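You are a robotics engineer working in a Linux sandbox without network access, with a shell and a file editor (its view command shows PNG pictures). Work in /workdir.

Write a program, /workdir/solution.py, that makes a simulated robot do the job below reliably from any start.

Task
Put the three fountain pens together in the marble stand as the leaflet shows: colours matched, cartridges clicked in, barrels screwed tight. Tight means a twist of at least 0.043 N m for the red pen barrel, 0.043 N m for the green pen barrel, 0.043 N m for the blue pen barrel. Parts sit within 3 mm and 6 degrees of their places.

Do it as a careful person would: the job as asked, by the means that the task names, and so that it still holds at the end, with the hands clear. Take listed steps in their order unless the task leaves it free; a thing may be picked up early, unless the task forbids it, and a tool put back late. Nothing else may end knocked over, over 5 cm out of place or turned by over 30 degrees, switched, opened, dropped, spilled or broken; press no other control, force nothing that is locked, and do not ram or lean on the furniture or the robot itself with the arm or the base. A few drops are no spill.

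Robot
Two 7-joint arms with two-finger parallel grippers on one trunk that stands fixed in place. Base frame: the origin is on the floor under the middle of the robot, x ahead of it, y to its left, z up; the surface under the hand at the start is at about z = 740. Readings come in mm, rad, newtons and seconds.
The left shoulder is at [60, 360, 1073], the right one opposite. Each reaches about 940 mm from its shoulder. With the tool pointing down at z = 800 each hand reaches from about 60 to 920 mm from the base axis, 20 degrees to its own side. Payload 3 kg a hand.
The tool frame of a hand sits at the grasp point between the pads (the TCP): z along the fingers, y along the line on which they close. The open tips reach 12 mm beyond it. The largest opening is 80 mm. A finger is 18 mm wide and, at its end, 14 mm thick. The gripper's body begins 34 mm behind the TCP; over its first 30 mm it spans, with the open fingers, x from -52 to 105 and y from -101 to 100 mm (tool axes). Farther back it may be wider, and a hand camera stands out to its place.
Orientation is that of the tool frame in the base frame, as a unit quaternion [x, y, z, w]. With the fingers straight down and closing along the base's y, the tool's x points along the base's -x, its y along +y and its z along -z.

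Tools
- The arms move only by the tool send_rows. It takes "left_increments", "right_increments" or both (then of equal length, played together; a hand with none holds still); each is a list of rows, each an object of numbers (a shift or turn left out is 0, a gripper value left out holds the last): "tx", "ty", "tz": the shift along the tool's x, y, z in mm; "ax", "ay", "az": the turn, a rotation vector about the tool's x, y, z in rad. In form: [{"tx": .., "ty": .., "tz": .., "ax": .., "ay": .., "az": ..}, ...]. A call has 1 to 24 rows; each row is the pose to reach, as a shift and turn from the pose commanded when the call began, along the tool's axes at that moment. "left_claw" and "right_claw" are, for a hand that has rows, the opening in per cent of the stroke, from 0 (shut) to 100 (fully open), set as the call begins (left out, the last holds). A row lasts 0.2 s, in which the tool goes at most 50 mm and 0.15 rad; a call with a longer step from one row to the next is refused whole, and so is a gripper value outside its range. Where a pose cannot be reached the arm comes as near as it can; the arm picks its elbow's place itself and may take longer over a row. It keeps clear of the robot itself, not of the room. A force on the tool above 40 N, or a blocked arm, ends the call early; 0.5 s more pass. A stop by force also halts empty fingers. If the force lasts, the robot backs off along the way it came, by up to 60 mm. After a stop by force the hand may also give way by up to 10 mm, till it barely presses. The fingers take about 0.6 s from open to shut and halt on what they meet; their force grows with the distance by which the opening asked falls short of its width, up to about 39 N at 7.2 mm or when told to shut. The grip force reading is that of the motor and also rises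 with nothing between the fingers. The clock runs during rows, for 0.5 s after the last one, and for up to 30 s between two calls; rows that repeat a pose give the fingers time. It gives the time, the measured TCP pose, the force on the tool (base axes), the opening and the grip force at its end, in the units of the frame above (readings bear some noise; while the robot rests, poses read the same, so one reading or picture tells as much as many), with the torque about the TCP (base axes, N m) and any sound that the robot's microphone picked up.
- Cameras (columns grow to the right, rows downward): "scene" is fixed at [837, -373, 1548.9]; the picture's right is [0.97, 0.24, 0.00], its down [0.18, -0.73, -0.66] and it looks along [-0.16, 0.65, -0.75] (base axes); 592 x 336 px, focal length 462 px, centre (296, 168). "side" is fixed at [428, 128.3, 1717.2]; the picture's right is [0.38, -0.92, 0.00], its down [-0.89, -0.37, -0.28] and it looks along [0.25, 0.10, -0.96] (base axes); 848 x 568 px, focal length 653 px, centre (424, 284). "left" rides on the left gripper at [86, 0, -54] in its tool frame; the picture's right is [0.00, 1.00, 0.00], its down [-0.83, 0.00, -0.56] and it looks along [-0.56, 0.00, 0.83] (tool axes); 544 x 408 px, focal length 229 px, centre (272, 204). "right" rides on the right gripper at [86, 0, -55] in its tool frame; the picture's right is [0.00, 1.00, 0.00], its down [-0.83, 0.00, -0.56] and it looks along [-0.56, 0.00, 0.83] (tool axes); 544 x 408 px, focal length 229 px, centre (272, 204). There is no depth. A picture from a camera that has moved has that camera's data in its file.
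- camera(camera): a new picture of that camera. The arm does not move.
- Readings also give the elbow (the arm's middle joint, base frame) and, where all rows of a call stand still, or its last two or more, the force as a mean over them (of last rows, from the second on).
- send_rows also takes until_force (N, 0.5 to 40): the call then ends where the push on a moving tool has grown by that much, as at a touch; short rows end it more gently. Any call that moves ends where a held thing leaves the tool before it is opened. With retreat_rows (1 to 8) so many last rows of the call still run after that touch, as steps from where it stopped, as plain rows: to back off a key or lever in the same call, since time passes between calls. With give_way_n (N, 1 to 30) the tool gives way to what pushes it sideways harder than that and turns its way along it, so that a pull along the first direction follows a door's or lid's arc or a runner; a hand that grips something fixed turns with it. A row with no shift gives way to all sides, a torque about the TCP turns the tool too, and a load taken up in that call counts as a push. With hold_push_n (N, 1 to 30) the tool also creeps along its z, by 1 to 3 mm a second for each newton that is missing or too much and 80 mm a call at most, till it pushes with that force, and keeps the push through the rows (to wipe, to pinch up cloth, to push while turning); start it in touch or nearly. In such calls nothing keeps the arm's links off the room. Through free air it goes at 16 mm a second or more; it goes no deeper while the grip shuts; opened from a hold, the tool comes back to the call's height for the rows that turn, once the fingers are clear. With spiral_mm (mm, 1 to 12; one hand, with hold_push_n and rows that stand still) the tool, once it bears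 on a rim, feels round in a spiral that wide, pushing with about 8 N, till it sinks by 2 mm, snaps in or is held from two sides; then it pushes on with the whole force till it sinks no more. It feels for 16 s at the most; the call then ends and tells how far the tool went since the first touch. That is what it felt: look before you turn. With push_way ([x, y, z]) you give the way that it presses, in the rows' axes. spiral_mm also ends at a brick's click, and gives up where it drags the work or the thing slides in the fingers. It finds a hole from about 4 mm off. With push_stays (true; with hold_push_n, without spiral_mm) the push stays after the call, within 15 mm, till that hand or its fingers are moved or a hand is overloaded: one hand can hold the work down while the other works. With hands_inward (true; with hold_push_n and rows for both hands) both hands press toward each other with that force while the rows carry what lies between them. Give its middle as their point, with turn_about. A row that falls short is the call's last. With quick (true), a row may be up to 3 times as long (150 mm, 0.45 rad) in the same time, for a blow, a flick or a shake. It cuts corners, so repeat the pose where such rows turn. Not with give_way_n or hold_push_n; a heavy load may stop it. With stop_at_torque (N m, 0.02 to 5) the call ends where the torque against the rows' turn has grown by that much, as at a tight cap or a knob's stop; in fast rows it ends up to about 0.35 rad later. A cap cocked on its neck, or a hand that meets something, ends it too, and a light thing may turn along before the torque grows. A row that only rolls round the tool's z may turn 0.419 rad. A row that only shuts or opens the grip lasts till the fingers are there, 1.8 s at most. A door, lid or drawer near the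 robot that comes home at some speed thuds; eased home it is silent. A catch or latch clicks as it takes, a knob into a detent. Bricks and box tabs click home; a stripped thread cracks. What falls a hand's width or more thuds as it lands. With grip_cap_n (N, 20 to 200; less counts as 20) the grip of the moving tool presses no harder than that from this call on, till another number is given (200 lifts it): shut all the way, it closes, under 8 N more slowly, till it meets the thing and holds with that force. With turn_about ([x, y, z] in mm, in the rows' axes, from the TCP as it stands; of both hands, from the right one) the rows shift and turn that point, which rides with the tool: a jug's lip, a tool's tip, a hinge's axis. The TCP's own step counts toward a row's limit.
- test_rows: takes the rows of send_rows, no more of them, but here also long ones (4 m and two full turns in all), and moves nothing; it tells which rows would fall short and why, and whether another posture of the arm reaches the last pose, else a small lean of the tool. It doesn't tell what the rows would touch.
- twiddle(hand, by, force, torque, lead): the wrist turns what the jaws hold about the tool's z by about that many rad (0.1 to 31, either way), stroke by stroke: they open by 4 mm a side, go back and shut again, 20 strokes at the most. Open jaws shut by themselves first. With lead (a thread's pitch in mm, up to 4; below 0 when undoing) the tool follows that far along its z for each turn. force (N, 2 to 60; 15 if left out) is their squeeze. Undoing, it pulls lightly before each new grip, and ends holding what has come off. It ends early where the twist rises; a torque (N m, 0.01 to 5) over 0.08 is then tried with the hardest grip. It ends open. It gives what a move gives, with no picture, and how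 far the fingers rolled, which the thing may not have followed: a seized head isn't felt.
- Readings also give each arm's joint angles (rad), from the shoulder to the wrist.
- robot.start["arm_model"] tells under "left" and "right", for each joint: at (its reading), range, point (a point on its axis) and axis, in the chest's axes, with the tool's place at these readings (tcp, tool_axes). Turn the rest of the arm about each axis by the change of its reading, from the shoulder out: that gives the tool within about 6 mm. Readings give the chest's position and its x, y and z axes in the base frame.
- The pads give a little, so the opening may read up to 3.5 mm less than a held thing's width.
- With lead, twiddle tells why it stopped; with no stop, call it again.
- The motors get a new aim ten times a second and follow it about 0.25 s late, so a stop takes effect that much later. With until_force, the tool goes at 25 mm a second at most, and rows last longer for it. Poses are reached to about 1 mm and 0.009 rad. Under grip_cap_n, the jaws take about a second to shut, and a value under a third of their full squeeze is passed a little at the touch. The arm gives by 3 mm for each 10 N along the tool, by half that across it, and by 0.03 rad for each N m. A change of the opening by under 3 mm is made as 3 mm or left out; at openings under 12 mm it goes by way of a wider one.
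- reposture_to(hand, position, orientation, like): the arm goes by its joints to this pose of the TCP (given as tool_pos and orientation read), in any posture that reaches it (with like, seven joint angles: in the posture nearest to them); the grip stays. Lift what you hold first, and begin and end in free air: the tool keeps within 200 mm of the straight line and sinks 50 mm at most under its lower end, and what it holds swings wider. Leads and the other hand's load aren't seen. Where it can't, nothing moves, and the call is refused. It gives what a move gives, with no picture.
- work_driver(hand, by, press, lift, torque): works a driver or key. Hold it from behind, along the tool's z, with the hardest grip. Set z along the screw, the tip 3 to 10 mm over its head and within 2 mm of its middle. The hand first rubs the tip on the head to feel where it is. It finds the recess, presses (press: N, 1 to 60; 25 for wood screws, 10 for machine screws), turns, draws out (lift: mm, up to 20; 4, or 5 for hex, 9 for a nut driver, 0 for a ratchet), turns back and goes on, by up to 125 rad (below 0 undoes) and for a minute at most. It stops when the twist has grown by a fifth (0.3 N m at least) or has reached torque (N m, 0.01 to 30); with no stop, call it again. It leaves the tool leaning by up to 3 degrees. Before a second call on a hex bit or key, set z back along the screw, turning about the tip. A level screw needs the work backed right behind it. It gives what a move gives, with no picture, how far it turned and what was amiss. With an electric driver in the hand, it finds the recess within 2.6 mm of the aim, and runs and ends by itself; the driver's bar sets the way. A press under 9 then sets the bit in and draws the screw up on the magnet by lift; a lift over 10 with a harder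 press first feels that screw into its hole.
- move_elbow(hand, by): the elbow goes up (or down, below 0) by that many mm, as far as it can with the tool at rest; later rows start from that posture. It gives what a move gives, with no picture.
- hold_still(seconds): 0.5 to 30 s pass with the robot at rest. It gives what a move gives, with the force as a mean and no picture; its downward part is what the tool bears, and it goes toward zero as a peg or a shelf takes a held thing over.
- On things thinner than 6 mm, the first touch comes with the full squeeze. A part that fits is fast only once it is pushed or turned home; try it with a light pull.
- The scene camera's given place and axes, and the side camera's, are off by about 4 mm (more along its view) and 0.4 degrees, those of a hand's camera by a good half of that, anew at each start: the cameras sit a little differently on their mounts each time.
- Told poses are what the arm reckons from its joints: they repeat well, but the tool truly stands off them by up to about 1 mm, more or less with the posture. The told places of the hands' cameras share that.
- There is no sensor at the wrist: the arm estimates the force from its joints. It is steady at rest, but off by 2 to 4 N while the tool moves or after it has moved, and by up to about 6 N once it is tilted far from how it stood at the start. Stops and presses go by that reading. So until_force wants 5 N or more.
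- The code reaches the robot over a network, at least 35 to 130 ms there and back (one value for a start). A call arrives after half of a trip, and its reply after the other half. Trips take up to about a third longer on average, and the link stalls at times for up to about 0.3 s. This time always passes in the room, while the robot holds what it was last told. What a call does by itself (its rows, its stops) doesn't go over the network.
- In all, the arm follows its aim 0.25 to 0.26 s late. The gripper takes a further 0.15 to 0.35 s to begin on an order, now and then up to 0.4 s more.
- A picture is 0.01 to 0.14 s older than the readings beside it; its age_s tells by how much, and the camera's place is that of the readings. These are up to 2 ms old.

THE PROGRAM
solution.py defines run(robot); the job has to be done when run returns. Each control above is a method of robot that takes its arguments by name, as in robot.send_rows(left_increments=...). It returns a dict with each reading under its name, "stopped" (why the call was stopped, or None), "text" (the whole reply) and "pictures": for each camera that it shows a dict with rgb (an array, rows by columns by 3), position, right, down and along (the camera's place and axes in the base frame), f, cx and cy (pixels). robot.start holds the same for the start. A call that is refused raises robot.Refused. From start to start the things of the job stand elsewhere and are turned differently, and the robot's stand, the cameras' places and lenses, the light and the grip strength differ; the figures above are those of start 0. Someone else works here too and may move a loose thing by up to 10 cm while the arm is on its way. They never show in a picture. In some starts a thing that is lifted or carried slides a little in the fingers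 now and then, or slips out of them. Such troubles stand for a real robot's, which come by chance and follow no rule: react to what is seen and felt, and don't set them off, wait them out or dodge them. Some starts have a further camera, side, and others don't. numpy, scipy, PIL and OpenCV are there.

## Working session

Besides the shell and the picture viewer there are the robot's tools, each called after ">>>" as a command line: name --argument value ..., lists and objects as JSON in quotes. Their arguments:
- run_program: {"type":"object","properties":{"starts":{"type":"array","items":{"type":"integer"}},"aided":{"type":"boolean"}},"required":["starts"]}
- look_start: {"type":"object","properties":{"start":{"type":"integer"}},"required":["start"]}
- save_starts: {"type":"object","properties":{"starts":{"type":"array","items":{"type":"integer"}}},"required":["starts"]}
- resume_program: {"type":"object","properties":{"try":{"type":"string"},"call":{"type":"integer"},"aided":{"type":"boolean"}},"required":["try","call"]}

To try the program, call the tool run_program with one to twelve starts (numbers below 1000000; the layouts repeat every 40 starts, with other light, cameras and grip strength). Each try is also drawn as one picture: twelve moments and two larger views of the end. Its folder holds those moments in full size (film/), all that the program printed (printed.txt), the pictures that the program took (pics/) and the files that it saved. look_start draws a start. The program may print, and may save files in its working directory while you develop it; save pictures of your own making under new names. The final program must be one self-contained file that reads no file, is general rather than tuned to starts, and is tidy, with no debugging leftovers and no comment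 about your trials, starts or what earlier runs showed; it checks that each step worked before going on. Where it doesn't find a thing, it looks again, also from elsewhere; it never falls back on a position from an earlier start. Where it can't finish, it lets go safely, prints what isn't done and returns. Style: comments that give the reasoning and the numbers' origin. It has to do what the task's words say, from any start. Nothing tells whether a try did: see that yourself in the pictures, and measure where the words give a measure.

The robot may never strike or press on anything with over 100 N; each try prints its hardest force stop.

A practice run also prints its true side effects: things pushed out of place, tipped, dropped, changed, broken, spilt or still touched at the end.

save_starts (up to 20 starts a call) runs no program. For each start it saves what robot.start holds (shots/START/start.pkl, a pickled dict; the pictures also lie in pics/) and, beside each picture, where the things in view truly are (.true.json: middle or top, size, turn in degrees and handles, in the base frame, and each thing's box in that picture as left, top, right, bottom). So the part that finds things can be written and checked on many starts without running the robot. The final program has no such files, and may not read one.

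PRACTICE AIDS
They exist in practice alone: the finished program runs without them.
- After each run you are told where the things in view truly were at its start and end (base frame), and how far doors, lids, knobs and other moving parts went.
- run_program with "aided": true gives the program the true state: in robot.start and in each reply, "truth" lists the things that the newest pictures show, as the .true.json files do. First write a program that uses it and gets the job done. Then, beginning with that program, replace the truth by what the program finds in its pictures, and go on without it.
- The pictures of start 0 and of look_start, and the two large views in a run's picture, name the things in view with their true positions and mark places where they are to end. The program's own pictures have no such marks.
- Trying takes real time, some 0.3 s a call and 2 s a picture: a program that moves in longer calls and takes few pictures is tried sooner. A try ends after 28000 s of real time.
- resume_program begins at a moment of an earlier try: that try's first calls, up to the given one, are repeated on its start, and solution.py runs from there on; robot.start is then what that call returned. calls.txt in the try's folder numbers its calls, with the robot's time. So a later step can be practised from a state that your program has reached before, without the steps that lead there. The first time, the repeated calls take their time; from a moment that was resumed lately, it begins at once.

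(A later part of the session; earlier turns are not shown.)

```bash
cd /workdir; cat src/d_arm.py
```

```text
# ---------------------------------------------------------------------------------------------
# The arms

PAD = 3.4                           # the pads' middle lies so far beyond the TCP
TIP = 12.0                          # and their ends so far
ROW_KEYS = ('tx', 'ty', 'tz', 'ax', 'ay', 'az')
ROW_SHIFT, ROW_TURN = 40.0, 0.145   # just under what send_rows allows a row
TOUCH = 8.0                         # above the 2 to 6 N by which the force reading may be off


def hand_boxes(opening):
    """The hand as boxes (low corner, high corner) in tool axes. The first five are in sight of
    its camera."""
    boxes = []
    for side in (1, -1):
        inner = side * opening / 2
        boxes += [[(-9, inner, -10), (9, inner + side * 14, TIP)],          # finger's end
                  [(-10.5, inner, -34), (10.5, inner + side * 27, -10)]]    # finger's root
    boxes += [[(-22, -101, -50), (22, 101, -34)], [(-32, -101, -100), (32, 101, -50)],  # body
              [(-52, -15, -85), (-28, 15, -47)], [(30, -17, -100), (115, 17, -45)],     # plug, camera
              [(-45, -45, -290), (45, 45, -100)]]                                       # wrist
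    return np.sort(np.array(boxes, float), axis=1)


def corners(boxes):
    return np.array([list(itertools.product(*box.T)) for box in boxes])


def clearance(pose, opening, balls):
    """The narrowest gap between a hand at this pose and the balls."""
    boxes = hand_boxes(opening)
    points = pose.local(balls[:, :3])[:, None]
    outside = np.maximum(np.maximum(boxes[:, 0] - points, points - boxes[:, 1]), 0)
    return np.min(np.linalg.norm(outside, axis=2) - balls[:, 3:], initial=1000.0)


def grasp(along, pitch, spin=0.0, depth=PAD):
    """The tool's pose in a part's axes, with the pads at that place on its axis. At pitch 0 the
    hand comes over the part's upper end; at 90 degrees it comes from the side, along the part's
    x turned by spin, with its camera toward the nib's end."""
    axes = turn(spin * UP) @ np.diag([-1.0, 1.0, -1.0]) @ turn(-pitch * Y)
    return Pose(along * UP - depth * axes[:, 2], axes)


class Arm:
    """One arm with its hand and camera."""

    def __init__(self, robot, hand):
        self.robot, self.hand = robot, hand
        model = robot.start['arm_model'][hand]
        chest = Pose(robot.start['chest position'], np.transpose(robot.start['chest axes']))
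        self.zero, self.limits = np.array(model['at']), np.array(model['range']).T
        self.points = chest.carry(np.array(model['point']))
        self.directions = unit(np.array(model['axis']) @ chest.axes.T)
        tool = np.transpose(model['tool_axes'])
        self.tool = chest @ Pose(model['tcp'], frame(tool[:, 2], tool[:, 0]))
        self.shoulder = self.points[1]
        self.side = np.sign(self.shoulder[1])
        self.mount = np.zeros(6)
        self.calibrated = False
        self.hold = None            # the part in the fingers, in tool axes
        self.room = None            # a Hull of the places that are known to be free
        self.clicks = 0
        self.read(robot.start)
        self.aim = self.pose        # the commanded pose, which rows are reckoned from

    def __str__(self):
        return f'{self.hand} hand'

    def read(self, reply):
        axes = Rotation.from_quat(reply[f'{self.hand}_orientation']).as_matrix()
        self.pose = Pose(reply[f'{self.hand}_tool_pos'], axes)
        self.joints = np.array(reply[f'{self.hand}_joint angles'])
        self.force = np.array(reply[f'{self.hand}_force'])
        self.opening = reply[f'{self.hand}_grip_width']
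        self.stopped = reply['stopped']
        self.clicks += bool(re.search('heard:.*(snap|click)', reply['text']))

    def call(self, control, goal, **arguments):
        try:
            self.read(getattr(self.robot, control)(**arguments))
        except self.robot.Refused as refusal:
            raise Trouble(f'the {self} could not move: {refusal}') from None
        # A free move ends within about 1 mm of its goal, off by a new amount each time.
        self.aim = self.pose if self.stopped or norm(goal.place - self.pose.place) > 1.5 else goal

    def outward(self, place):
        return unit(level(place - self.shoulder))

    # Kinematics

    def forward(self, joints):
        """For rows of joint angles: the TCP's place and axes, and each joint's point and axis."""
        axes, shift = np.tile(np.eye(3), (len(joints), 1, 1)), np.zeros((len(joints), 3))
        points, directions = [], []
        for i in range(7):
            points.append(axes @ self.points[i] + shift)
            directions.append(axes @ self.directions[i])
            spin = turn(directions[i] * (joints[:, i:i + 1] - self.zero[i]))
            axes = spin @ axes
            shift = np.einsum('nij,nj->ni', spin, shift - points[i]) + points[i]
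        return (axes @ self.tool.place + shift, axes @ self.tool.axes,
                np.stack(points, 1), np.stack(directions, 1))

    def postures(self, poses, guess=None):
        """Joint angles for each pose, and what each posture costs: infinite where the pose is out
        of reach, and rising as the elbow straightens, a joint nears its stop or the arm juts out."""
        places, axes = np.array([p.place for p in poses]), np.array([p.axes for p in poses])
        if guess is None:           # elbow up, facing the place, the hand rolled to suit
            guess = np.tile([0.0, 0.3, 0.0, 1.8, 0.0, 1.0, 0.0], (len(poses), 1))
            guess[:, 0] = bearing((places - self.shoulder).T) * self.directions[0, 2]
            rest = Rotation.from_matrix(self.forward(guess)[1].transpose(0, 2, 1) @ axes).as_quat()
            guess[:, 6] = 2 * np.arctan2(rest[:, 2], rest[:, 3]) * np.sign(self.directions[6] @ self.tool.axis)
        joints = np.array(guess, float)
        middle, easy = self.limits.mean(0), self.limits + [[0.5], [-0.5]]
        easy[0, 3] = 1.2            # the elbow is straight at 0.47
        for step in range(50):
            # The spare freedom keeps the joints in their easy ranges, and else tips the elbow toward
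            # the other arm, away from any side wall. The way to do that flips as the elbow passes
            # over the shoulder, at -0.25 of the second joint.
            joints = (joints - middle + np.pi) % (2 * np.pi) + middle - np.pi
            wish = np.clip(joints, *easy) - joints
            wish[:, 2] = np.clip(-0.25 - joints[:, 1], -0.2, 0.2) - joints[:, 2]
            weight = (wish != 0) * np.array([2, 2, 0.5, 6, 2, 2, 2]) * 1000 * (step < 40)
            place, now, points, directions = self.forward(joints)
            miss = np.hstack([places - place, 200 * turn_of(axes @ now.transpose(0, 2, 1))])
            error = np.linalg.norm(miss, axis=1)
            slope = np.concatenate([np.cross(directions, place[:, None] - points), 200 * directions], 2)
            matrix = slope @ slope.transpose(0, 2, 1) + np.eye(7) * (weight + 10 + 3 * error[:, None])[:, None]
            pull = np.einsum('nij,nj->ni', slope, miss) + weight * wish
            change = np.linalg.solve(matrix, pull[..., None])[..., 0]
            joints += change * 0.3 / np.maximum(np.abs(change).max(1, keepdims=True), 0.3)
            joints[:, 3] = np.maximum(joints[:, 3], 0.6)
        room = np.minimum(joints - self.limits[0], self.limits[1] - joints).min(1)
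        # At an elbow angle of 0.8 the arm has 10 mm left, more than the model is off by.
        cost = 10 * np.maximum(1.2 - joints[:, 3], 0) + 10 * np.maximum(0.35 - room, 0)
        # Walls and the leaflet aren't looked for. Being flat, they lie outside the hull of free
        # places, and a wall about 100 beyond it at the nearest. Elbow and wrist are 150 thick.
        hand = np.einsum('nij,kj->nki', axes, corners(hand_boxes(0.0)[4:]).reshape(-1, 3)) + places[:, None]
        out = np.maximum(self.room.excess(hand).max(1), self.room.excess(points[:, (3, 5)]).max(1) + 75)
        cost += np.maximum(out - 55, 0) / 25 + np.maximum(out - 85, 0) / 2
        return joints, np.where((error < 1) & (room > 0.12) & (joints[:, 3] > 0.8), cost, np.inf)

    # Moves

    def follow(self, poses, **options):
        """Sends the poses as rows, in as many calls as it takes. True if nothing stopped it."""
        for first in range(0, len(poses), 24):
            batch = poses[first:first + 24]
            steps = [self.aim.inverse() @ pose for pose in batch]
            rows = [dict(zip(ROW_KEYS, map(float, [*s.place, *turn_of(s.axes)]))) for s in steps]
            self.call('send_rows', batch[-1], **{f'{self.hand}_increments': rows}, **options)
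            if self.stopped:
                return False
        return True

    def route(self, *legs):
        """Poses along straight legs, each given as (goal, longest step)."""
        poses = [self.aim]
        for goal, step in legs:
            start = poses[-1]
            shift, spin = goal.place - start.place, turn_of(goal.axes @ start.axes.T)
            count = int(max(norm(shift) / step, norm(spin) / ROW_TURN)) + 1
            poses += [Pose(start.place + t * shift, turn(t * spin) @ start.axes)
                      for t in np.arange(1, count + 1) / count]
        return poses[1:]

    def move(self, goal, step=ROW_SHIFT):
        if not self.follow(self.route((goal, step))):
            raise Trouble(f'the {self} was stopped: {self.stopped}')

    def feel(self, *legs):
        """Goes along the legs till it touches something. Returns the way left to the last goal."""
        self.follow(self.route(*legs), until_force=TOUCH)
        return norm(legs[-1][0].place - self.pose.place)

    def push(self, poses, force, **options):
        """Follows the poses while it presses straight down with that force."""
        self.follow(poses, hold_push_n=force, push_way=(-UP @ self.aim.axes).tolist(), **options)

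    def ease(self, force):
        """Takes a push off again: under it, the commanded pose lies 0.6 mm a newton lower."""
        self.follow([self.aim.shifted(0.55 * force * UP)])

    def grip(self, opening, lift=0.0):
        self.follow([self.aim.shifted(lift * UP)], **{f'{self.hand}_claw': opening / 0.8})

    def reposture(self, goal, joints):
        self.call('reposture_to', goal, hand=self.hand, position=goal.place.tolist(), like=joints.tolist(),
                  orientation=Rotation.from_matrix(goal.axes).as_quat().tolist())
        if self.stopped:
            raise Trouble(f'the {self} was stopped: {self.stopped}')

    def lowest(self, pose):
        """The height of the lowest point of the hand and of what it holds, at that pose."""
        low = pose.carry(corners(hand_boxes(30.0)))[..., 2].min()
        if self.hold:
            balls = (pose @ self.hold).balls()
            low = min(low, (balls[:, 2] - balls[:, 3]).min())
        return low

    def above(self, pose, floor):
        return pose.shifted(max(floor - self.lowest(pose), 0) * UP)

    def travel(self, goal, floor):
        """Goes to a pose in free air, staying above the floor. It goes by its joints, as rows let
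        the elbow wander, and in stretches short enough to stay near the straight line."""
        (last,), (cost,) = self.postures([goal])
        if np.isinf(cost):
            raise Trouble(f'the {self} cannot reach {goal.place.round()}')
        if self.lowest(self.pose) < floor - 5:
            self.move(self.above(self.aim, floor))
        shift, change = goal.place - self.pose.place, last - self.joints
        count = int(max(norm(shift) / 220, np.abs(change[:6]).max() / 0.9, abs(change[6]) / 1.6)) + 1
        shares = np.arange(1, count + 1) / count
        blend = self.joints + shares[:, None] * change
        poses = [self.above(Pose(self.pose.place + t * shift, axes), floor)
                 for t, axes in zip(shares[:-1], self.forward(blend)[1])] + [goal]
        for pose, joints, cost in zip(poses, *self.postures(poses, blend)):
            if np.isfinite(cost) or pose is goal:
                self.reposture(pose, last if pose is goal else joints)

    def look(self):
        picture = self.robot.camera(camera=self.hand)['pictures'][self.hand]
        return View(picture, self.mount, self.pose.carry(corners(hand_boxes(self.opening)[:5])))
```

```bash
cd /workdir; cat src/e_scene.py
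```

```text
# ---------------------------------------------------------------------------------------------
# Where things are

FIXED = 1e-6                        # leeway of a number that is not to be fitted
MOUNT_LEEWAY = np.array([2.5] * 3 + [0.005] * 3)    # a hand camera's error, from the task


def leeway(thing):
    """A thing at rest may be anywhere on its support, but its height and tilt are known."""
    if thing.kind == 'stand':
        return np.array([9, 9, 0.3, 0.002, 0.002, 0.1])
    if thing.pivot:                 # in a pen, which has some play in its socket
        return np.array([1, 1, 1.5, 0.04, 0.04, FIXED])
    if thing.stands:
        return np.array([9, 9, 0.7, 0.01, 0.01, FIXED])
    return np.array([0.7, 9, 9, 0.2, 0.01, FIXED])


def confirm(thing, views):
    """The thing fitted to the views, or None if they don't show it about there. Its outline is
    never all in sight, but a wrong match covers less than half of it or is no match in colour."""
    seen, = fit([thing], [leeway(thing)], views)
    good = agreement(seen, views) > 0.45 and likeness(seen, seen.place[None], views)[0] > 0.25
    return seen if good else None


def find(poses, views, middle, span):
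    """The things in one of these poses that the views show within span of middle, best first."""
    found = [confirm(guess, views) for guess in search(poses, views, middle, span)]
    return sorted(filter(None, found), key=lambda thing: -agreement(thing, views))


def stand_poses():
    return [Thing('stand', None, RING_HEIGHT * UP, turn(a * DEGREE * UP)) for a in range(0, 360, 4)]


def part_poses(kind, colour):
    spins = range(0, 360, 10) if kind == 'section' else [0]
    return [laid_out(kind, colour, a * DEGREE) for a in spins]


class Scene:
    """What is known of the stand and the parts."""

    def __init__(self):
        self.stand = None
        self.loose = {}             # name: Thing
        self.places = {}            # name: where it last stood or lay
        self.homes = {}             # name: balls for the piece of rack that it was taken from
        self.seated = set()         # names of the parts that sit in their pens

    def seat(self, name):
        return seated(self.stand, *name)

    def things(self):
        return [self.stand, *self.loose.values(), *map(self.seat, self.seated)] if self.stand else []

    def note(self, part):
        self.loose[part.name], self.places[part.name] = part, part.place
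        if part.stands:
            patch = [(x, y, RACK_HEIGHT, 0) for x in range(-25, 26, 10) for y in range(-25, 26, 10)]
            peg = [(0, 0, RACK_HEIGHT + z, 4) for z in range(0, 45, 6) if part.kind == 'barrel']
            self.homes[part.name] = np.array(patch + peg) + [*level(part.place), 0]

    def balls(self, part):
        """Everything that a hand at this part has to keep clear of: not the part and what it stands in."""
        balls = np.vstack([t.balls() for t in self.things() if t.name != part.name] + list(self.homes.values()))
        return balls[np.hypot(*(balls[:, :2] - part.place[:2]).T) > 6 * part.stands]

    def hull(self):
        return Hull(np.vstack([self.stand.balls()[:, :3], *self.places.values()]))

    def floor(self):
        """The height above which a hand may travel: 20 over the barrels or the tallest pen."""
        tops = [SEATED[kind] + HALF_LENGTH[kind] for kind, _ in self.seated]
        return max(tops + [LAID_OUT['barrel'] + HALF_LENGTH['barrel']]) + 20

    def adopt(self, views):
        """Looks for the parts that are missing from self.loose. Barrels come first, since a
        stretch of one can pass for a smaller part of its colour."""
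        for name in itertools.product(KINDS[::-1], COLOURS):
            if name in self.loose or name in self.seated:
                continue
            others = [thing for thing in self.things() if thing.colour == name[1]]
            for part in find(part_poses(*name), views, self.stand.place, 560):
                if all(norm(level(part.place - other.place)) > 20 for other in others):
                    self.note(part)
                    break


# ---------------------------------------------------------------------------------------------
# Choosing how to hold things

OPENING = 26.0                      # 5 mm of room on each side of the thickest part
SPINS = np.arange(0, 360, 15) * DEGREE
# A hand that leans outward reaches farther: its wrist lies 200 mm behind the TCP.
PITCHES = np.array([0, 12, 24, 36, 48, -12, -24, -36, -48]) * DEGREE
SIDEWAYS = 90 * DEGREE
STROKE_STEP = 7.5 * DEGREE
# Places for a grip from the side. The section's middle one is its thick step, between the tray's
# ribs; the low ones leave 3 mm between two hands' fingers, which are 18 wide.
MIDDLE_GRIP = {'section': 10.0, 'cartridge': 0.0, 'barrel': 5.0}
LOW_GRIP = {'section': -11.0, 'cartridge': -21.0, 'barrel': -25.0}


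def top_grip(kind, pitch):
    """Where the pads go for a grip over the upper end: on a cartridge high enough for the hand's
    body to pass over the pens, on a barrel below its taper, on a section as low as the socket's
    rim allows (2.5 above it, which is 5 above the section's middle)."""
    if kind == 'section':
        return 7.5 + (TIP - PAD) * np.cos(pitch) + 9 * abs(np.sin(pitch))
    return {'cartridge': 24.0, 'barrel': 25.0}[kind]


def lean_cost(pitch):
    return abs(pitch) / (16 * DEGREE) + 0.5 * (pitch < 0)


def rate(scene, arm, part, poses, rise=None):
    """What each of these tool poses at the part costs; infinite if the arm can't get there, or
    straight up from there by rise (by default, till the part is above the floor)."""
    rise = scene.floor() - part.balls()[:, 2].min() + RADIUS[part.kind] if rise is None else rise
    costs = arm.postures(poses + [pose.shifted(rise * UP) for pose in poses])[1].reshape(2, -1).max(0)
    balls, hand = scene.balls(part), corners(hand_boxes(OPENING))
    for i in np.flatnonzero(np.isfinite(costs)):
        points = poses[i].carry(hand)
        gap = min(clearance(poses[i], OPENING, balls), points[4:, :, 2].min() - TABLE - 10)
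        costs[i] += max(12 - gap, 0) / 2 if gap > 2 else np.inf
    return costs


def best_seat(scene, arm, name, hold):
    """(cost, tool pose) of the best way to set a part that is held like this into its pen."""
    seat = scene.seat(name)
    poses = [upright(seat.place, spin) @ hold.inverse() for spin in SPINS]
    costs = rate(scene, arm, seat, poses)
    return costs.min(), poses[costs.argmin()]


def pitch_costs(scene, arm, name):
    return {pitch: best_seat(scene, arm, name, grasp(top_grip(name[0], pitch), pitch).inverse())[0]
            + lean_cost(pitch) for pitch in PITCHES}


def pick_options(part):
    """(cost, pitch, grasp) of the ways to take a part from above."""
    if part.stands:
        return [(0.0, pitch, grasp(top_grip(part.kind, pitch), pitch, spin))
                for pitch in PITCHES for spin in SPINS]
    options = []
    for way, lean, roll in itertools.product((1, -1), range(-48, 49, 6), range(-15, 16, 5)):
        pitch, spin = way * (SIDEWAYS + lean * DEGREE), (90 + 90 * way + roll) * DEGREE
        along = MIDDLE_GRIP[part.kind]
        # The fingers' lowest corner stays 1 over the table, or 2 under a part that lies in the tray.
        room = min(part.place[2] - TABLE - 1, RADIUS[part.kind] + 2)
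        pose = part @ grasp(along, pitch, spin)
        short = part.place[2] - room - pose.carry(corners(hand_boxes(OPENING)[:4]))[..., 2].min()
        depth = PAD + max(short, 0) / abs(pose.axis[2])
        if depth < TIP - 1.5:
            cost = abs(lean) / 10 + abs(roll) / 6 + 2 * (way < 0) + (depth - PAD) / 4
            options.append((cost, pitch, grasp(along, pitch, spin, depth)))
    return options


def plan_fetch(scene, arms, part):
    """Who picks the part, with which grasp, and who sets it in. The first arm is preferred."""
    options = pick_options(part)
    seats = {arm: pitch_costs(scene, arm, part.name) for arm in arms}
    plans = []
    for picker in arms:
        costs = rate(scene, picker, part, [part @ way for _, _, way in options])
        for (cost, pitch, way), reach, setter in (
                (o, c, s) for o, c in zip(options, costs) for s in arms):
            if picker is setter and part.stands:
                cost += seats[setter][pitch]
            else:                   # it has to change hands, which is worth a long detour to avoid
                cost += min(seats[setter].values()) + 10 + 10 * (picker is not setter)
            plans.append((cost + reach + 5 * (setter is not arms[0]), picker, way, setter))
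    cost, picker, way, setter = min(plans, key=lambda plan: plan[0])
    if np.isinf(cost):
        raise Trouble(f'no hand can bring the {part} to its socket')
    return picker, way, setter


def plan_stroke(scene, arms, colour):
    """The arm and the grasps, in the barrel's axes, of one clockwise stroke about the pen. It is
    as long as reach and room allow, up to half a turn, as rolling the hand drifts the elbow."""
    barrel, plans = scene.seat(('barrel', colour)), []
    for arm, pitch in itertools.product(arms, PITCHES):
        ring = [grasp(top_grip('barrel', pitch) - 1, pitch, -a) for a in np.arange(48) * STROKE_STEP]
        costs = np.tile(rate(scene, arm, barrel, [barrel @ way for way in ring], rise=40), 2)
        for first, count in itertools.product(range(48), range(5, 26, 2)):
            cost = costs[first:first + count].mean() + lean_cost(pitch) + 60 / count
            plans.append((cost + 5 * (arm is not arms[0]), arm, (2 * ring)[first:first + count]))
    cost, arm, stroke = min(plans, key=lambda plan: plan[0])
    if np.isinf(cost):
        raise Trouble(f'no hand can turn the {barrel}')
    return arm, stroke


def drawn_back(pose, distance=60.0):
    return pose.shifted(-distance * pose.axis)


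def facing_grasp(hold, along, pitch):
    """A grasp, in the held part's axes, that comes from the side away from the holding hand."""
    holder_pitch = hold.inverse().axis[0]
    return grasp(along, pitch, np.pi * ((holder_pitch > -0.01) == (pitch >= 0)))


def next_grasp(giver, grips):
    """The first of the grips (along, pitch) that leaves 2 mm between the two hands, and its grasp."""
    grid = np.array(list(itertools.product(np.linspace(0, 1, 7), repeat=3)))
    points = np.vstack([low + grid * (high - low) for low, high in hand_boxes(giver.opening)])
    balls = np.column_stack([points, np.zeros(len(points))])
    for grip in grips:
        way = facing_grasp(giver.hold, *grip)
        if clearance(giver.hold @ way, OPENING, balls) > 2:
            return grip, way
    raise Trouble(f'there is no room for a second hand on the {giver.hold}')


def plan_meeting(scene, giver, taker, way):
    """The giver's pose for a hand-over: the part upright over the kit, so that nothing can fall
    off the table, and each hand on its own side. Where the giver is already will do best."""
    height = scene.floor() + 140    # a camera hangs 115 below a hand that points sideways
    flipped = giver.hold.inverse().axis[0] <= -0.01
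    kit, poses, costs = scene.hull(), [], []
    for x, y, yaw in itertools.product(range(440, 881, 40), range(-480, 481, 40), (0, -20, 20, -40, 40)):
        off = kit.excess(np.array([x, y, 0]))
        if off < 60:
            spin = (yaw - 90 * giver.side + 180 * flipped) * DEGREE
            pose = giver.above(upright([x, y, height], spin) @ giver.hold.inverse(), scene.floor())
            stays = norm(pose.place - giver.aim.place) < 15 and norm(pose.axes - giver.aim.axes) < 0.2
            poses.append(giver.aim if stays else pose)
            costs.append(max(off + 40, 0) / 15 + abs(yaw) / 20 - 8 * stays)
    takes = [pose @ giver.hold @ way for pose in poses]
    over = [pose @ giver.hold @ facing_grasp(giver.hold, 30.0, 0.0) for pose in poses]
    costs = np.array(costs) + np.minimum(giver.postures(over)[1], 5)
    for arm, places in ((giver, poses), (taker, takes)):
        costs += np.maximum(arm.postures(places)[1], arm.postures([drawn_back(p) for p in places])[1])
    if np.isinf(costs.min()):
        raise Trouble('the hands cannot meet')
    return poses[costs.argmin()]
```

```bash
cd /workdir; cat src/f_job.py; cat dev/tail.py dev/build.sh dev/watch.py; ls dev runs
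```

```text
# ---------------------------------------------------------------------------------------------
# The job

# Views as (yaw, set back toward the shoulder, height over the floor). The wide ones take in the
# whole kit. The near ones roll the hand a long way, which tells its camera's error from the place
# of what it sees.
WIDE_VIEWS = ((0, 170, 170), (55, 120, 130), (-55, 120, 130))
NEAR_VIEWS = ((-70, 30, 25), (0, 30, 10), (70, 30, 25))
CLICK_PUSH = (12, 22, 30, 34)       # push fits take 30 N at most, and the reading may be 4 N off
SCREW_PUSH = 20                     # presses the section on the rim, whose friction then holds it
ATTEMPTS = 5


class Job:
    def __init__(self, robot):
        self.robot = robot
        self.arms = [Arm(robot, 'left'), Arm(robot, 'right')]     # the one at work comes first
        self.scene = Scene()
        self.tight = set()
        # The robot's own shoulders are 120 thick, and its hands start in free air.
        self.free = [p for arm in self.arms for p in (arm.shoulder + 60 * arm.side * Y, arm.pose.place)]
        self.mark_room()

    def mark_room(self, *places):
        for arm in self.arms:
            arm.room = Hull(self.free + list(places))

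    def other(self, arm):
        return self.arms[arm is self.arms[0]]

    def park(self, arm):
        """Draws the hand back to its own side, above the leaflet's top."""
        home = upright([450, 300 * arm.side, TABLE + 340]) @ grasp(0, 0)
        if norm(arm.pose.place - home.place) > 10:
            arm.travel(home, self.scene.floor())

    def employ(self, arm):
        self.park(self.other(arm))
        self.arms = [arm, self.other(arm)]

    # Looking

    def look_at(self, arm, place, yaw, back, rise):
        outward, floor = arm.outward(place), self.scene.floor()
        radius = min((place - arm.shoulder) @ outward - back, 730)      # an easy reach
        spot = upright(level(arm.shoulder) + radius * outward, bearing(outward) + yaw * DEGREE)
        arm.travel(arm.above(spot @ grasp(0, 0), floor + rise), floor)
        return arm.look()

    def stand_guesses(self):
        """Places to look for the stand at. The start's pictures come first: a drawing on the
        leaflet may pass for it in one of them, but not at the same place in several."""
        found = []
        for picture in self.robot.start['pictures'].values():
            found += find(stand_poses(), [View(picture, np.zeros(6))], 750 * X, 650)[:1]
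        found.sort(key=lambda a: -sum(norm(a.place - b.place) < 30 for b in found))
        return [stand.place for stand in found[:1]] + [np.array([700, y, TABLE]) for y in (0, -250, 250)]

    def find_stand(self, guesses):
        for guess in guesses:
            # The parts lie to the stand's left, so the left arm gets a head start.
            self.employ(min(self.arms, key=lambda arm: norm(guess - arm.shoulder) - 50 * arm.side))
            views = [self.look_at(self.arms[0], guess, *view) for view in WIDE_VIEWS]
            for self.scene.stand in find(stand_poses(), views, guess, 400)[:1]:
                return views
        raise Trouble('the stand is nowhere to be seen')

    def calibrate(self, arm, thing):
        """Fits the camera's mount to near views of a thing, and returns the views."""
        views = [self.look_at(arm, thing.place, *view) for view in NEAR_VIEWS]
        before = arm.mount.copy()
        seen, = fit([thing], [leeway(thing)], views, MOUNT_LEEWAY)
        if agreement(seen, views) < 0.5:
            arm.mount[:] = before
            raise Trouble(f'the {thing} is not where it was')
        arm.calibrated = True
        return views

    def survey(self, guesses):
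        """Finds the stand and all loose parts afresh."""
        scene = self.scene
        views = self.find_stand(guesses)
        arm = self.arms[0]
        if not arm.calibrated:
            views += self.calibrate(arm, scene.stand)
        scene.stand = confirm(scene.stand, views) or scene.stand
        scene.loose.clear()
        scene.adopt(views)
        self.mark_room(*scene.stand.balls()[:, :3], *scene.places.values())

    def check_stand(self, view):
        seen = confirm(self.scene.stand, [view])
        if not seen:
            raise Trouble('the stand is not where it was')
        self.scene.stand = seen

    def take_up(self, arm, part):
        """Notes the part as held. The pads centre it between them, and it may tilt about them."""
        hold = arm.pose.inverse() @ part
        axis = unit(hold.axis * [1, 0, 1])
        arm.hold = hold.put(hold.place * [1, 0, 1], frame(axis, np.cross(Y, axis)))
        arm.hold.sunk, arm.hold.pivot = 0.0, arm.hold.local(PAD * UP)[2]
        self.scene.loose.pop(part.name, None)

    def check_hold(self, arm, view):
        """Measures how the part sits in the fingers."""
        if arm.opening < 3:
            part, arm.hold = arm.hold, None
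            raise Trouble(f'the {part} has slipped out of the {arm}')
        give = np.array([0.7, 0.3, 2 if arm.hold.kind == 'section' else 0.7, 0.005, 0.01, FIXED])
        seen, = fit([arm.pose @ arm.hold], [give], [view], reaches=(12.0, 7.0, 4.0, 2.0, 2.0))
        return arm.pose.inverse() @ seen

    # Handling

    def approach(self, arm, part, way, relook):
        """Brings the open hand to its grasp on the part. relook takes a view and returns the part
        as it is now; it is asked from the floor's height and again from just above the part."""
        floor = self.scene.floor()
        arm.grip(OPENING)
        goal = part @ way
        arm.travel(arm.above(drawn_back(goal), floor), floor)
        part = relook(arm.look())
        top = (part.balls()[:, 2] + part.balls()[:, 3]).max()
        if arm.feel(*[(arm.above(part @ way, height), ROW_SHIFT) for height in (floor, top + 8)]) > 4:
            raise Trouble(f'something is in the way of the {arm} above the {part}')
        part = relook(arm.look())
        if arm.feel((arm.above(part @ way, top + 6), 10), (part @ way, 10)) > 3:
            raise Trouble(f'something is in the way of the {arm} at the {part}')
        return part

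    def shut_on(self, arm, part):
        """The pads give, so the opening reads up to 3.5 under the width, which is 7 to 15."""
        arm.grip(0)
        if not 3 < arm.opening < 2 * RADIUS[part.kind] + 2:
            width = arm.opening
            arm.grip(OPENING)
            raise Trouble(f'the {arm} shut to {width} mm, not on the {part}')

    def pick(self, arm, part, way):
        def relook(view):
            seen = confirm(self.scene.loose[part.name], [view])
            if not seen:
                raise Trouble(f'the {part} is not where it was')
            self.scene.note(seen)
            return seen

        self.employ(arm)
        if not arm.calibrated:
            self.calibrate(arm, self.scene.stand)
        part = self.approach(arm, part, way, relook)
        self.shut_on(arm, part)
        self.take_up(arm, part)
        arm.move(arm.above(arm.aim, self.scene.floor()), step=20)

    def hand_over(self, giver, grips):
        """The other hand takes the part by the first of the grips that has room. Returns that grip."""
        taker, floor = self.other(giver), self.scene.floor()
        meeting = plan_meeting(self.scene, giver, taker, next_grasp(giver, grips)[1])
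        if meeting is not giver.aim:
            self.park(taker)
            giver.travel(meeting, floor)
        giver.look()
        grip, way = next_grasp(giver, grips)
        part = giver.pose @ giver.hold
        goal = part @ way
        taker.grip(OPENING)
        taker.travel(drawn_back(goal), floor)
        try:
            if taker.feel((goal, 10)) > 3:
                raise Trouble(f'the hands met before the {taker} was at the {part}')
            self.shut_on(taker, part)
        except Trouble:
            taker.move(drawn_back(goal))
            raise
        self.take_up(taker, part)
        giver.hold = None
        giver.grip(OPENING)
        giver.move(drawn_back(giver.aim))
        return grip

    def regrasp(self, holder, setter):
        """Passes the part to and fro till the setter has it by its upper end. A section lies flat
        and is gripped where the setter's fingers have to go, so it takes two hand-overs."""
        kind = holder.hold.kind
        costs = pitch_costs(self.scene, setter, holder.hold.name)
        pitch = min(costs, key=costs.get)
        top = [(top_grip(kind, pitch) + more, pitch) for more in (0, 2)]
        end = [(HALF_LENGTH[kind] + more, 0.0) for more in (-1, 1)]
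        middle = [(MIDDLE_GRIP[kind] + more, SIDEWAYS) for more in (0, 2, 4)]
        low = [(LOW_GRIP[kind] - more, SIDEWAYS) for more in (0, 2, 4)]
        for _ in range(6):
            grip = self.hand_over(holder, low + middle if holder is setter else top + end + low)
            holder = self.other(holder)
            if grip in top:
                return
        raise Trouble(f'the {setter} did not get the {holder.hold} by its upper end')

    def mouth(self, name, view):
        """The middle of the opening or tip that the part has to go into or over."""
        kind, colour = name
        if kind == 'section':
            return level(self.scene.seat(name).place) + RIM_HEIGHT * UP
        below = self.scene.seat((KINDS[KINDS.index(kind) - 1], colour))
        seen = confirm(below, [view]) or below
        tip = seen.at(HALF_LENGTH[below.kind])
        return level(tip) + below.at(HALF_LENGTH[below.kind])[2] * UP

    def insert(self, arm):
        """Lowers the held part till it rests in its pen."""
        scene, name, floor = self.scene, arm.hold.name, self.scene.floor()
        half = HALF_LENGTH[name[0]]
        self.employ(arm)
        cost, goal = best_seat(scene, arm, name, arm.hold)
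        if np.isinf(cost):
            raise Trouble(f'the {arm} cannot reach the socket with the {arm.hold}')
        spin = bearing((goal @ arm.hold).axes[:, 0])

        def tool_at(foot):
            return upright(foot + half * UP, spin) @ hold.inverse()

        def short():
            return (arm.pose @ hold).at(-half)[2] - foot[2]

        arm.travel(arm.above(goal, floor), floor)
        for near in (False, True):
            view = arm.look()
            hold = self.check_hold(arm, view)
            self.check_stand(view)
            mouth = self.mouth(name, view)
            if not near:
                start = tool_at(mouth + 8 * UP)
                if arm.feel((arm.above(start, floor), ROW_SHIFT), (start, ROW_SHIFT)) > 4:
                    raise Trouble(f'something is in the way of the {hold}')
        # A stop takes 0.25 s to act, so it goes at 10 mm a second or less where a touch is likely.
        foot = scene.seat(name).at(-half)
        entry = min(mouth[2] - foot[2] - 4, 24.0)
        arm.feel((tool_at(mouth + 4 * UP), 4), (tool_at(mouth - 3 * UP), 2),
                 (tool_at(foot + entry * UP), 5), (tool_at(foot - 7 * UP), 2))
        if arm.stopped and short() > 4:
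            arm.push([arm.aim] * 2, TOUCH, spiral_mm=4)
            arm.ease(TOUCH)
        if abs(short()) > 4:
            raise Trouble(f'the {hold} came to rest {short():.0f} mm above its seat')

    def click(self, arm):
        spot, clicks = arm.pose.place, arm.clicks
        for force in CLICK_PUSH:
            # The arm sags outward under load, so each push steers the hand back over the spot.
            arm.push([arm.aim.shifted(level(spot - arm.pose.place))] * 7, force)
            if arm.clicks > clicks:
                break
        arm.ease(force)
        if arm.clicks == clicks:
            raise Trouble(f'the {arm.hold} did not click')

    def release(self, arm):
        name, arm.hold = arm.hold.name, None
        arm.grip(OPENING)
        self.scene.seated.add(name)
        arm.move(arm.above(arm.aim, self.scene.floor()))
        view = arm.look()
        self.check_stand(view)
        if not confirm(self.scene.seat(name), [view]):
            self.scene.seated.remove(name)
            raise Trouble(f'the {name[1]} {name[0]} is not in its pen')

    def mount(self, name):
        holder = next((arm for arm in self.arms if arm.hold), None)
        if holder:
            setter = holder
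        else:
            if name not in self.scene.loose:
                raise Trouble(f'the {name[1]} {name[0]} is nowhere to be seen')
            part = self.scene.loose[name]
            holder, way, setter = plan_fetch(self.scene, self.arms, part)
            self.pick(holder, part, way)
            if holder is not setter or not part.stands:
                self.regrasp(holder, setter)
        self.insert(setter)
        if name[0] == 'cartridge':
            self.click(setter)
        self.release(setter)

    def thread_gap(self, colour, view):
        """How much of the thread still shows under the barrel. The section is fitted along the
        barrel's own axis, so that the camera's errors cancel."""
        barrel = confirm(self.scene.seat(('barrel', colour)), [view])
        if not barrel:
            raise Trouble(f'the {colour} barrel is not on its pen')
        tight = SEATED['barrel'] - SEATED['section'] - THREAD_TURNS * THREAD_PITCH
        section = self.scene.seat(('section', colour)).put(barrel.at(-tight - 1.5), barrel.axes)
        section, = fit([section], [np.array([FIXED, FIXED, 10, FIXED, FIXED, FIXED])], [view], reaches=(3.0, 2.0))
        return norm(barrel.place - section.place) - tight

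    def screw(self, colour):
        """Turns the barrel down in strokes. The push keeps the section from turning along till
        the barrel is at its stop; after that both slip in the socket, so nothing can strip."""
        scene, name = self.scene, ('barrel', colour)
        arm, stroke = plan_stroke(scene, self.arms, colour)
        self.employ(arm)

        def relook(view):
            self.check_stand(view)
            self.thread_gap(colour, view)
            return scene.seat(name)

        barrel = self.approach(arm, scene.seat(name), stroke[0], relook)
        poses = [barrel @ way for way in stroke]
        upright_hand = abs(stroke[0].axis[2]) > 0.999       # then a row may turn twice as far
        (joints,), _ = arm.postures(poses[:1])
        sag = np.zeros(3)
        angle = (len(stroke) - 1) * STROKE_STEP
        count = int((THREAD_TURNS + 1.3) * 2 * np.pi / angle) + 1
        for i in range(count):
            force = SCREW_PUSH + 6 * (i >= count - 2)
            self.shut_on(arm, barrel)
            rows = [pose.shifted(-sag * force) for pose in poses[:1] * 3 + poses[::1 + upright_hand]]
            arm.push(rows, force)
            stopped = arm.stopped
            sag += 0.7 * level(arm.pose.place - poses[-1].place) / force
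            arm.ease(force)
            arm.grip(OPENING)
            if stopped:
                raise Trouble(f'the stroke on the {barrel} was stopped: {stopped}')
            if not upright_hand:
                arm.follow(poses[::-1])
            arm.reposture(poses[0], joints)
        arm.move(arm.above(arm.aim, scene.floor()))
        relook(arm.look())
        self.tight.add(colour)

    def persist(self, step, subject):
        for attempt in range(ATTEMPTS):
            try:
                return step(subject)
            except Trouble as trouble:
                print(trouble)
                if attempt == ATTEMPTS - 1:
                    raise
                for arm in self.arms:
                    if arm.lowest(arm.pose) < self.scene.floor():
                        arm.move(arm.above(arm.aim, self.scene.floor()))
                if not any(arm.hold for arm in self.arms):
                    self.survey([self.scene.stand.place])

    def work(self):
        self.survey(self.stand_guesses())
        # The far pen first: a hand that leans out to it passes low over the nearer ones.
        colours = sorted(COLOURS, key=lambda c: -norm(self.scene.seat(('section', c)).place - self.arms[0].shoulder))
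        for kind, colour in itertools.product(KINDS, colours):
            self.persist(self.mount, (kind, colour))
            if kind == 'barrel':
                self.persist(self.screw, colour)


def run(robot):
    job = Job(robot)
    try:
        job.work()
    except Trouble as trouble:
        print('not done:', trouble)
    for arm in job.arms:
        job.park(arm)


# ======================= development logging =======================
import pickle as _pk, time as _tm, traceback as _tb, builtins as _bi
_L = open('log.txt', 'w'); _S = dict(n=0, t=0.0, job=None, truth={}, calls=0)
np.set_printoptions(suppress=True, precision=1, linewidth=200)
def _log(*a):
    _bi.print('%6.1f #%d' % (_S['t'], _S['calls']), *a, file=_L, flush=True)
def print(*a):
    _log('PRINT', *a); _bi.print('%.0f' % _S['t'], *[str(x)[:150] for x in a])
def _fmt(x):
    if isinstance(x, Thing): return f'{x}@{x.place}/{(x.axis*100).round()}'
    if isinstance(x, Pose): return f'{x.place} z{(x.axis*100).round()} x{(x.axes[:,0]*100).round()}'
    if isinstance(x, (list, tuple)): return '[' + ', '.join(_fmt(y) for y in x[:4]) + (']' if len(x) < 5 else f'..{len(x)}]')
    if isinstance(x, float): return '%.2f' % x
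    if isinstance(x, View): return 'v%d' % getattr(x, 'n', 0)
    return str(x)[:60] if not callable(x) else 'fn'
_call = Arm.call
def _c(self, control, goal, **k):
    _S['calls'] += 1
    _call(self, control, goal, **k)
    r = _S['last']; _S['t'] = r['time']
    ex = [l for l in r['text'].split('\n') if not l.startswith(('left_', 'right_', 'chest', 'time', 'left joints', 'right joints'))]
    o = {a: (len(b) if 'incr' in a else b) for a, b in k.items() if a not in ('position', 'like', 'orientation', 'hand', 'push_way')}
    _log('     ', self.hand[0], control[:4], list(o.values()), _fmt(self.pose), 'F', self.force, 'Mz', r[self.hand + '_moment'][2], 'w', self.opening, 'elb', r[self.hand + '_elbow'][1], 'q4 %.2f' % self.joints[3], *[e[:140] for e in ex])
Arm.call = _c
_follow = Arm.follow
def _f(self, poses, **o):
    r = _follow(self, poses, **o)
    if r and 'hold_push_n' not in o and 'left_claw' not in o and 'right_claw' not in o:
        _E.write('f %s %s %s\n' % (self.hand, ' '.join('%.2f' % v for v in self.pose.place - poses[-1].place), _S['calls'])); _E.flush()
    return r
Arm.follow = _f; _E = open('errs.txt', 'w')
_rep = Arm.reposture
def _rp(self, goal, joints):
    _rep(self, goal, joints); _E.write('r %s %s %s\n' % (self.hand, ' '.join('%.2f' % v for v in self.pose.place - goal.place), _S['calls']))
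Arm.reposture = _rp
_read = Arm.read
def _r(self, reply):
    _S['last'] = reply; _read(self, reply)
Arm.read = _r
_NAMES = {'section': 'nib section', 'cartridge': 'ink cartridge', 'barrel': 'pen barrel'}
def _true(t):
    return _S['truth'].get('marble pen stand' if t.kind == 'stand' else f'{t.colour} {_NAMES[t.kind]}')
def _err(t):
    x = _true(t)
    return '' if not x else f"ERR {t.place - x['centre']} true {x['centre']} tilt {x['tilt']} yaw {x['yaw']}"
def _look(self):
    _S['calls'] += 1
    r = self.robot.camera(camera=self.hand); p = r['pictures'][self.hand]
    _S['truth'] = {x['name']: x for x in r.get('truth') or []}
    bl = self.pose.carry(corners(hand_boxes(self.opening)[:5]))
    v = View(p, self.mount, bl); _S['n'] += 1; v.n = _S['n']
    q = dict(p); ok, q['rgb'] = cv2.imencode('.png', np.asarray(p['rgb'], np.uint8))
    sc = _S['job'].scene
    def d(t): return t and dict(t.__dict__)
    _pk.dump(dict(pic=q, truth=_S['truth'], mount=self.mount.copy(), blinds=bl, pose=d(self.pose), hold=d(self.hold), opening=self.opening,
                  things=[d(t) for t in sc.things()], hand=self.hand, call=_S['calls']), open('v%03d.pkl' % v.n, 'wb'))
    _log('   look', self.hand, 'v%d' % v.n)
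    return v
Arm.look = _look
def _wrap(owner, name, after=None, quiet=False):
    f = getattr(owner, name) if owner else globals()[name]
    def g(*a, **k):
        if not quiet: _log(name, *[_fmt(x) for x in a[1:]])
        t0 = _tm.process_time(); r = f(*a, **k)
        if after: after(r, a)
        elif not owner: _log('  ->', name, _fmt(r), '%.1fs' % (_tm.process_time() - t0))
        return r
    if owner: setattr(owner, name, g)
    else: globals()[name] = g
for _n in 'survey pick hand_over insert click release mount screw park'.split(): _wrap(Job, _n)
for _n in 'plan_fetch plan_stroke plan_meeting next_grasp'.split(): _wrap(None, _n, quiet=True)
_wrap(Job, 'calibrate', lambda r, a: _log('  mount', a[1].mount[:3], a[1].mount[3:] / DEGREE * 10))
_wrap(Scene, 'adopt', lambda r, a: [_log('  have', _fmt(t), _err(t)) for t in a[0].things()], quiet=True)
_wrap(Job, 'thread_gap', lambda r, a: _log('  gap', a[1], '%.2f' % r, _err(a[0].scene.seat(('barrel', a[1])))), quiet=True)
_wrap(Job, 'mouth', lambda r, a: _log('  mouth', r, 'off', r - a[0].scene.seat(a[1]).place), quiet=True)
_wrap(Job, 'take_up', lambda r, a: _log('  took', _fmt(a[1].hold)), quiet=True)
_wrap(Job, 'check_hold', lambda r, a: _log('  hold', _fmt(r), 'agree %.2f' % agreement(a[1].pose @ r, [a[2]]), _err(a[1].pose @ r)), quiet=True)
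_confirm = confirm
def confirm(thing, views):
    r = _confirm(thing, views)
    if len(views) == 1 and hasattr(views[0], 'n'):
        s = r or fit([thing], [leeway(thing)], views)[0]
        _log('  confirm', 'OK' if r else 'NO', _fmt(s), 'moved', s.place - thing.place, 'a %.2f l %.2f' % (agreement(s, views), likeness(s, s.place[None], views)[0]), _err(s))
    return r
_init = Job.__init__
def _i(self, robot):
    _S['job'] = self; _init(self, robot)
Job.__init__ = _i
_run = run
def run(robot):
    t0 = _tm.time()
    try:
        _run(robot)
    except Exception:
        _log(_tb.format_exc()); _bi.print(_tb.format_exc()[-600:])
    _bi.print('end t=%.0f calls=%d pics=%d real=%.0f cpu=%.0f' % (_S['t'], _S['calls'], _S['n'], _tm.time() - t0, _tm.process_time()))
cd /workdir; cat src/*.py > final.py; if [ "$1" = final ]; then cp final.py solution.py; else cat final.py dev/tail.py $1 > solution.py; fi; python3 -c "import ast;ast.parse(open('/workdir/solution.py').read())"; wc -l final.py
# watch the held part after every call
_c0 = Arm.call; _W = {}
def _cw(self, control, goal, **k):
    _c0(self, control, goal, **k)
    for a in _S['job'].arms:
        if a.hold:
            _S['calls'] += 1
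            r = a.robot.camera(camera=a.hand); T = {x['name']: x for x in r.get('truth') or []}
            x = T.get(f'{a.hold.colour} {_NAMES[a.hold.kind]}')
            if not x: _log('   watch', a.hand, 'unseen'); continue
            loc = a.pose.local(np.array(x['centre'])); key = (a.hand, a.hold.name)
            exp = np.degrees(np.arccos(min(1, (a.pose @ a.hold).axis[2])))
            if key not in _W or norm(loc - _W[key]) > 2.2 or abs(exp - x['tilt']) > 4:
                _log('   WATCH', 'first' if key not in _W else 'CHANGE', a.hand, a.hold, loc, 'prior', a.hold.place, 'tilt', x['tilt'], 'exp %.0f' % exp)
                _W[key] = loc
        else:
            for key in [k_ for k_ in _W if k_[0] == a.hand]: del _W[key]
Arm.call = _cw
dev:
a.png
build.sh
cal.pkl
col.py
common.py
data.py
ed.py
ev.py
hold.py
kin.py
lay.py
lay2.py
lib0.py
m.png
m0.png
m1.png
mont.py
ortho.py
shape.py
shape2.py
sim.py
t.py
tail.py
vt.py
vv.py
watch.py

runs:
003_start1
004_start1
005_start1
006_start1
007_start1
008_start1
009_start1
010_start1
011_start1
012_start1
013_start1
014_start40
014_start42
014_start44
014_start47
014_start49
014_start53
014_start57
014_start63
014_start68
014_start73
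015_start13
016_start0
016_start1
017_start1
017_start2
017_start3
017_start4
018_start1
```

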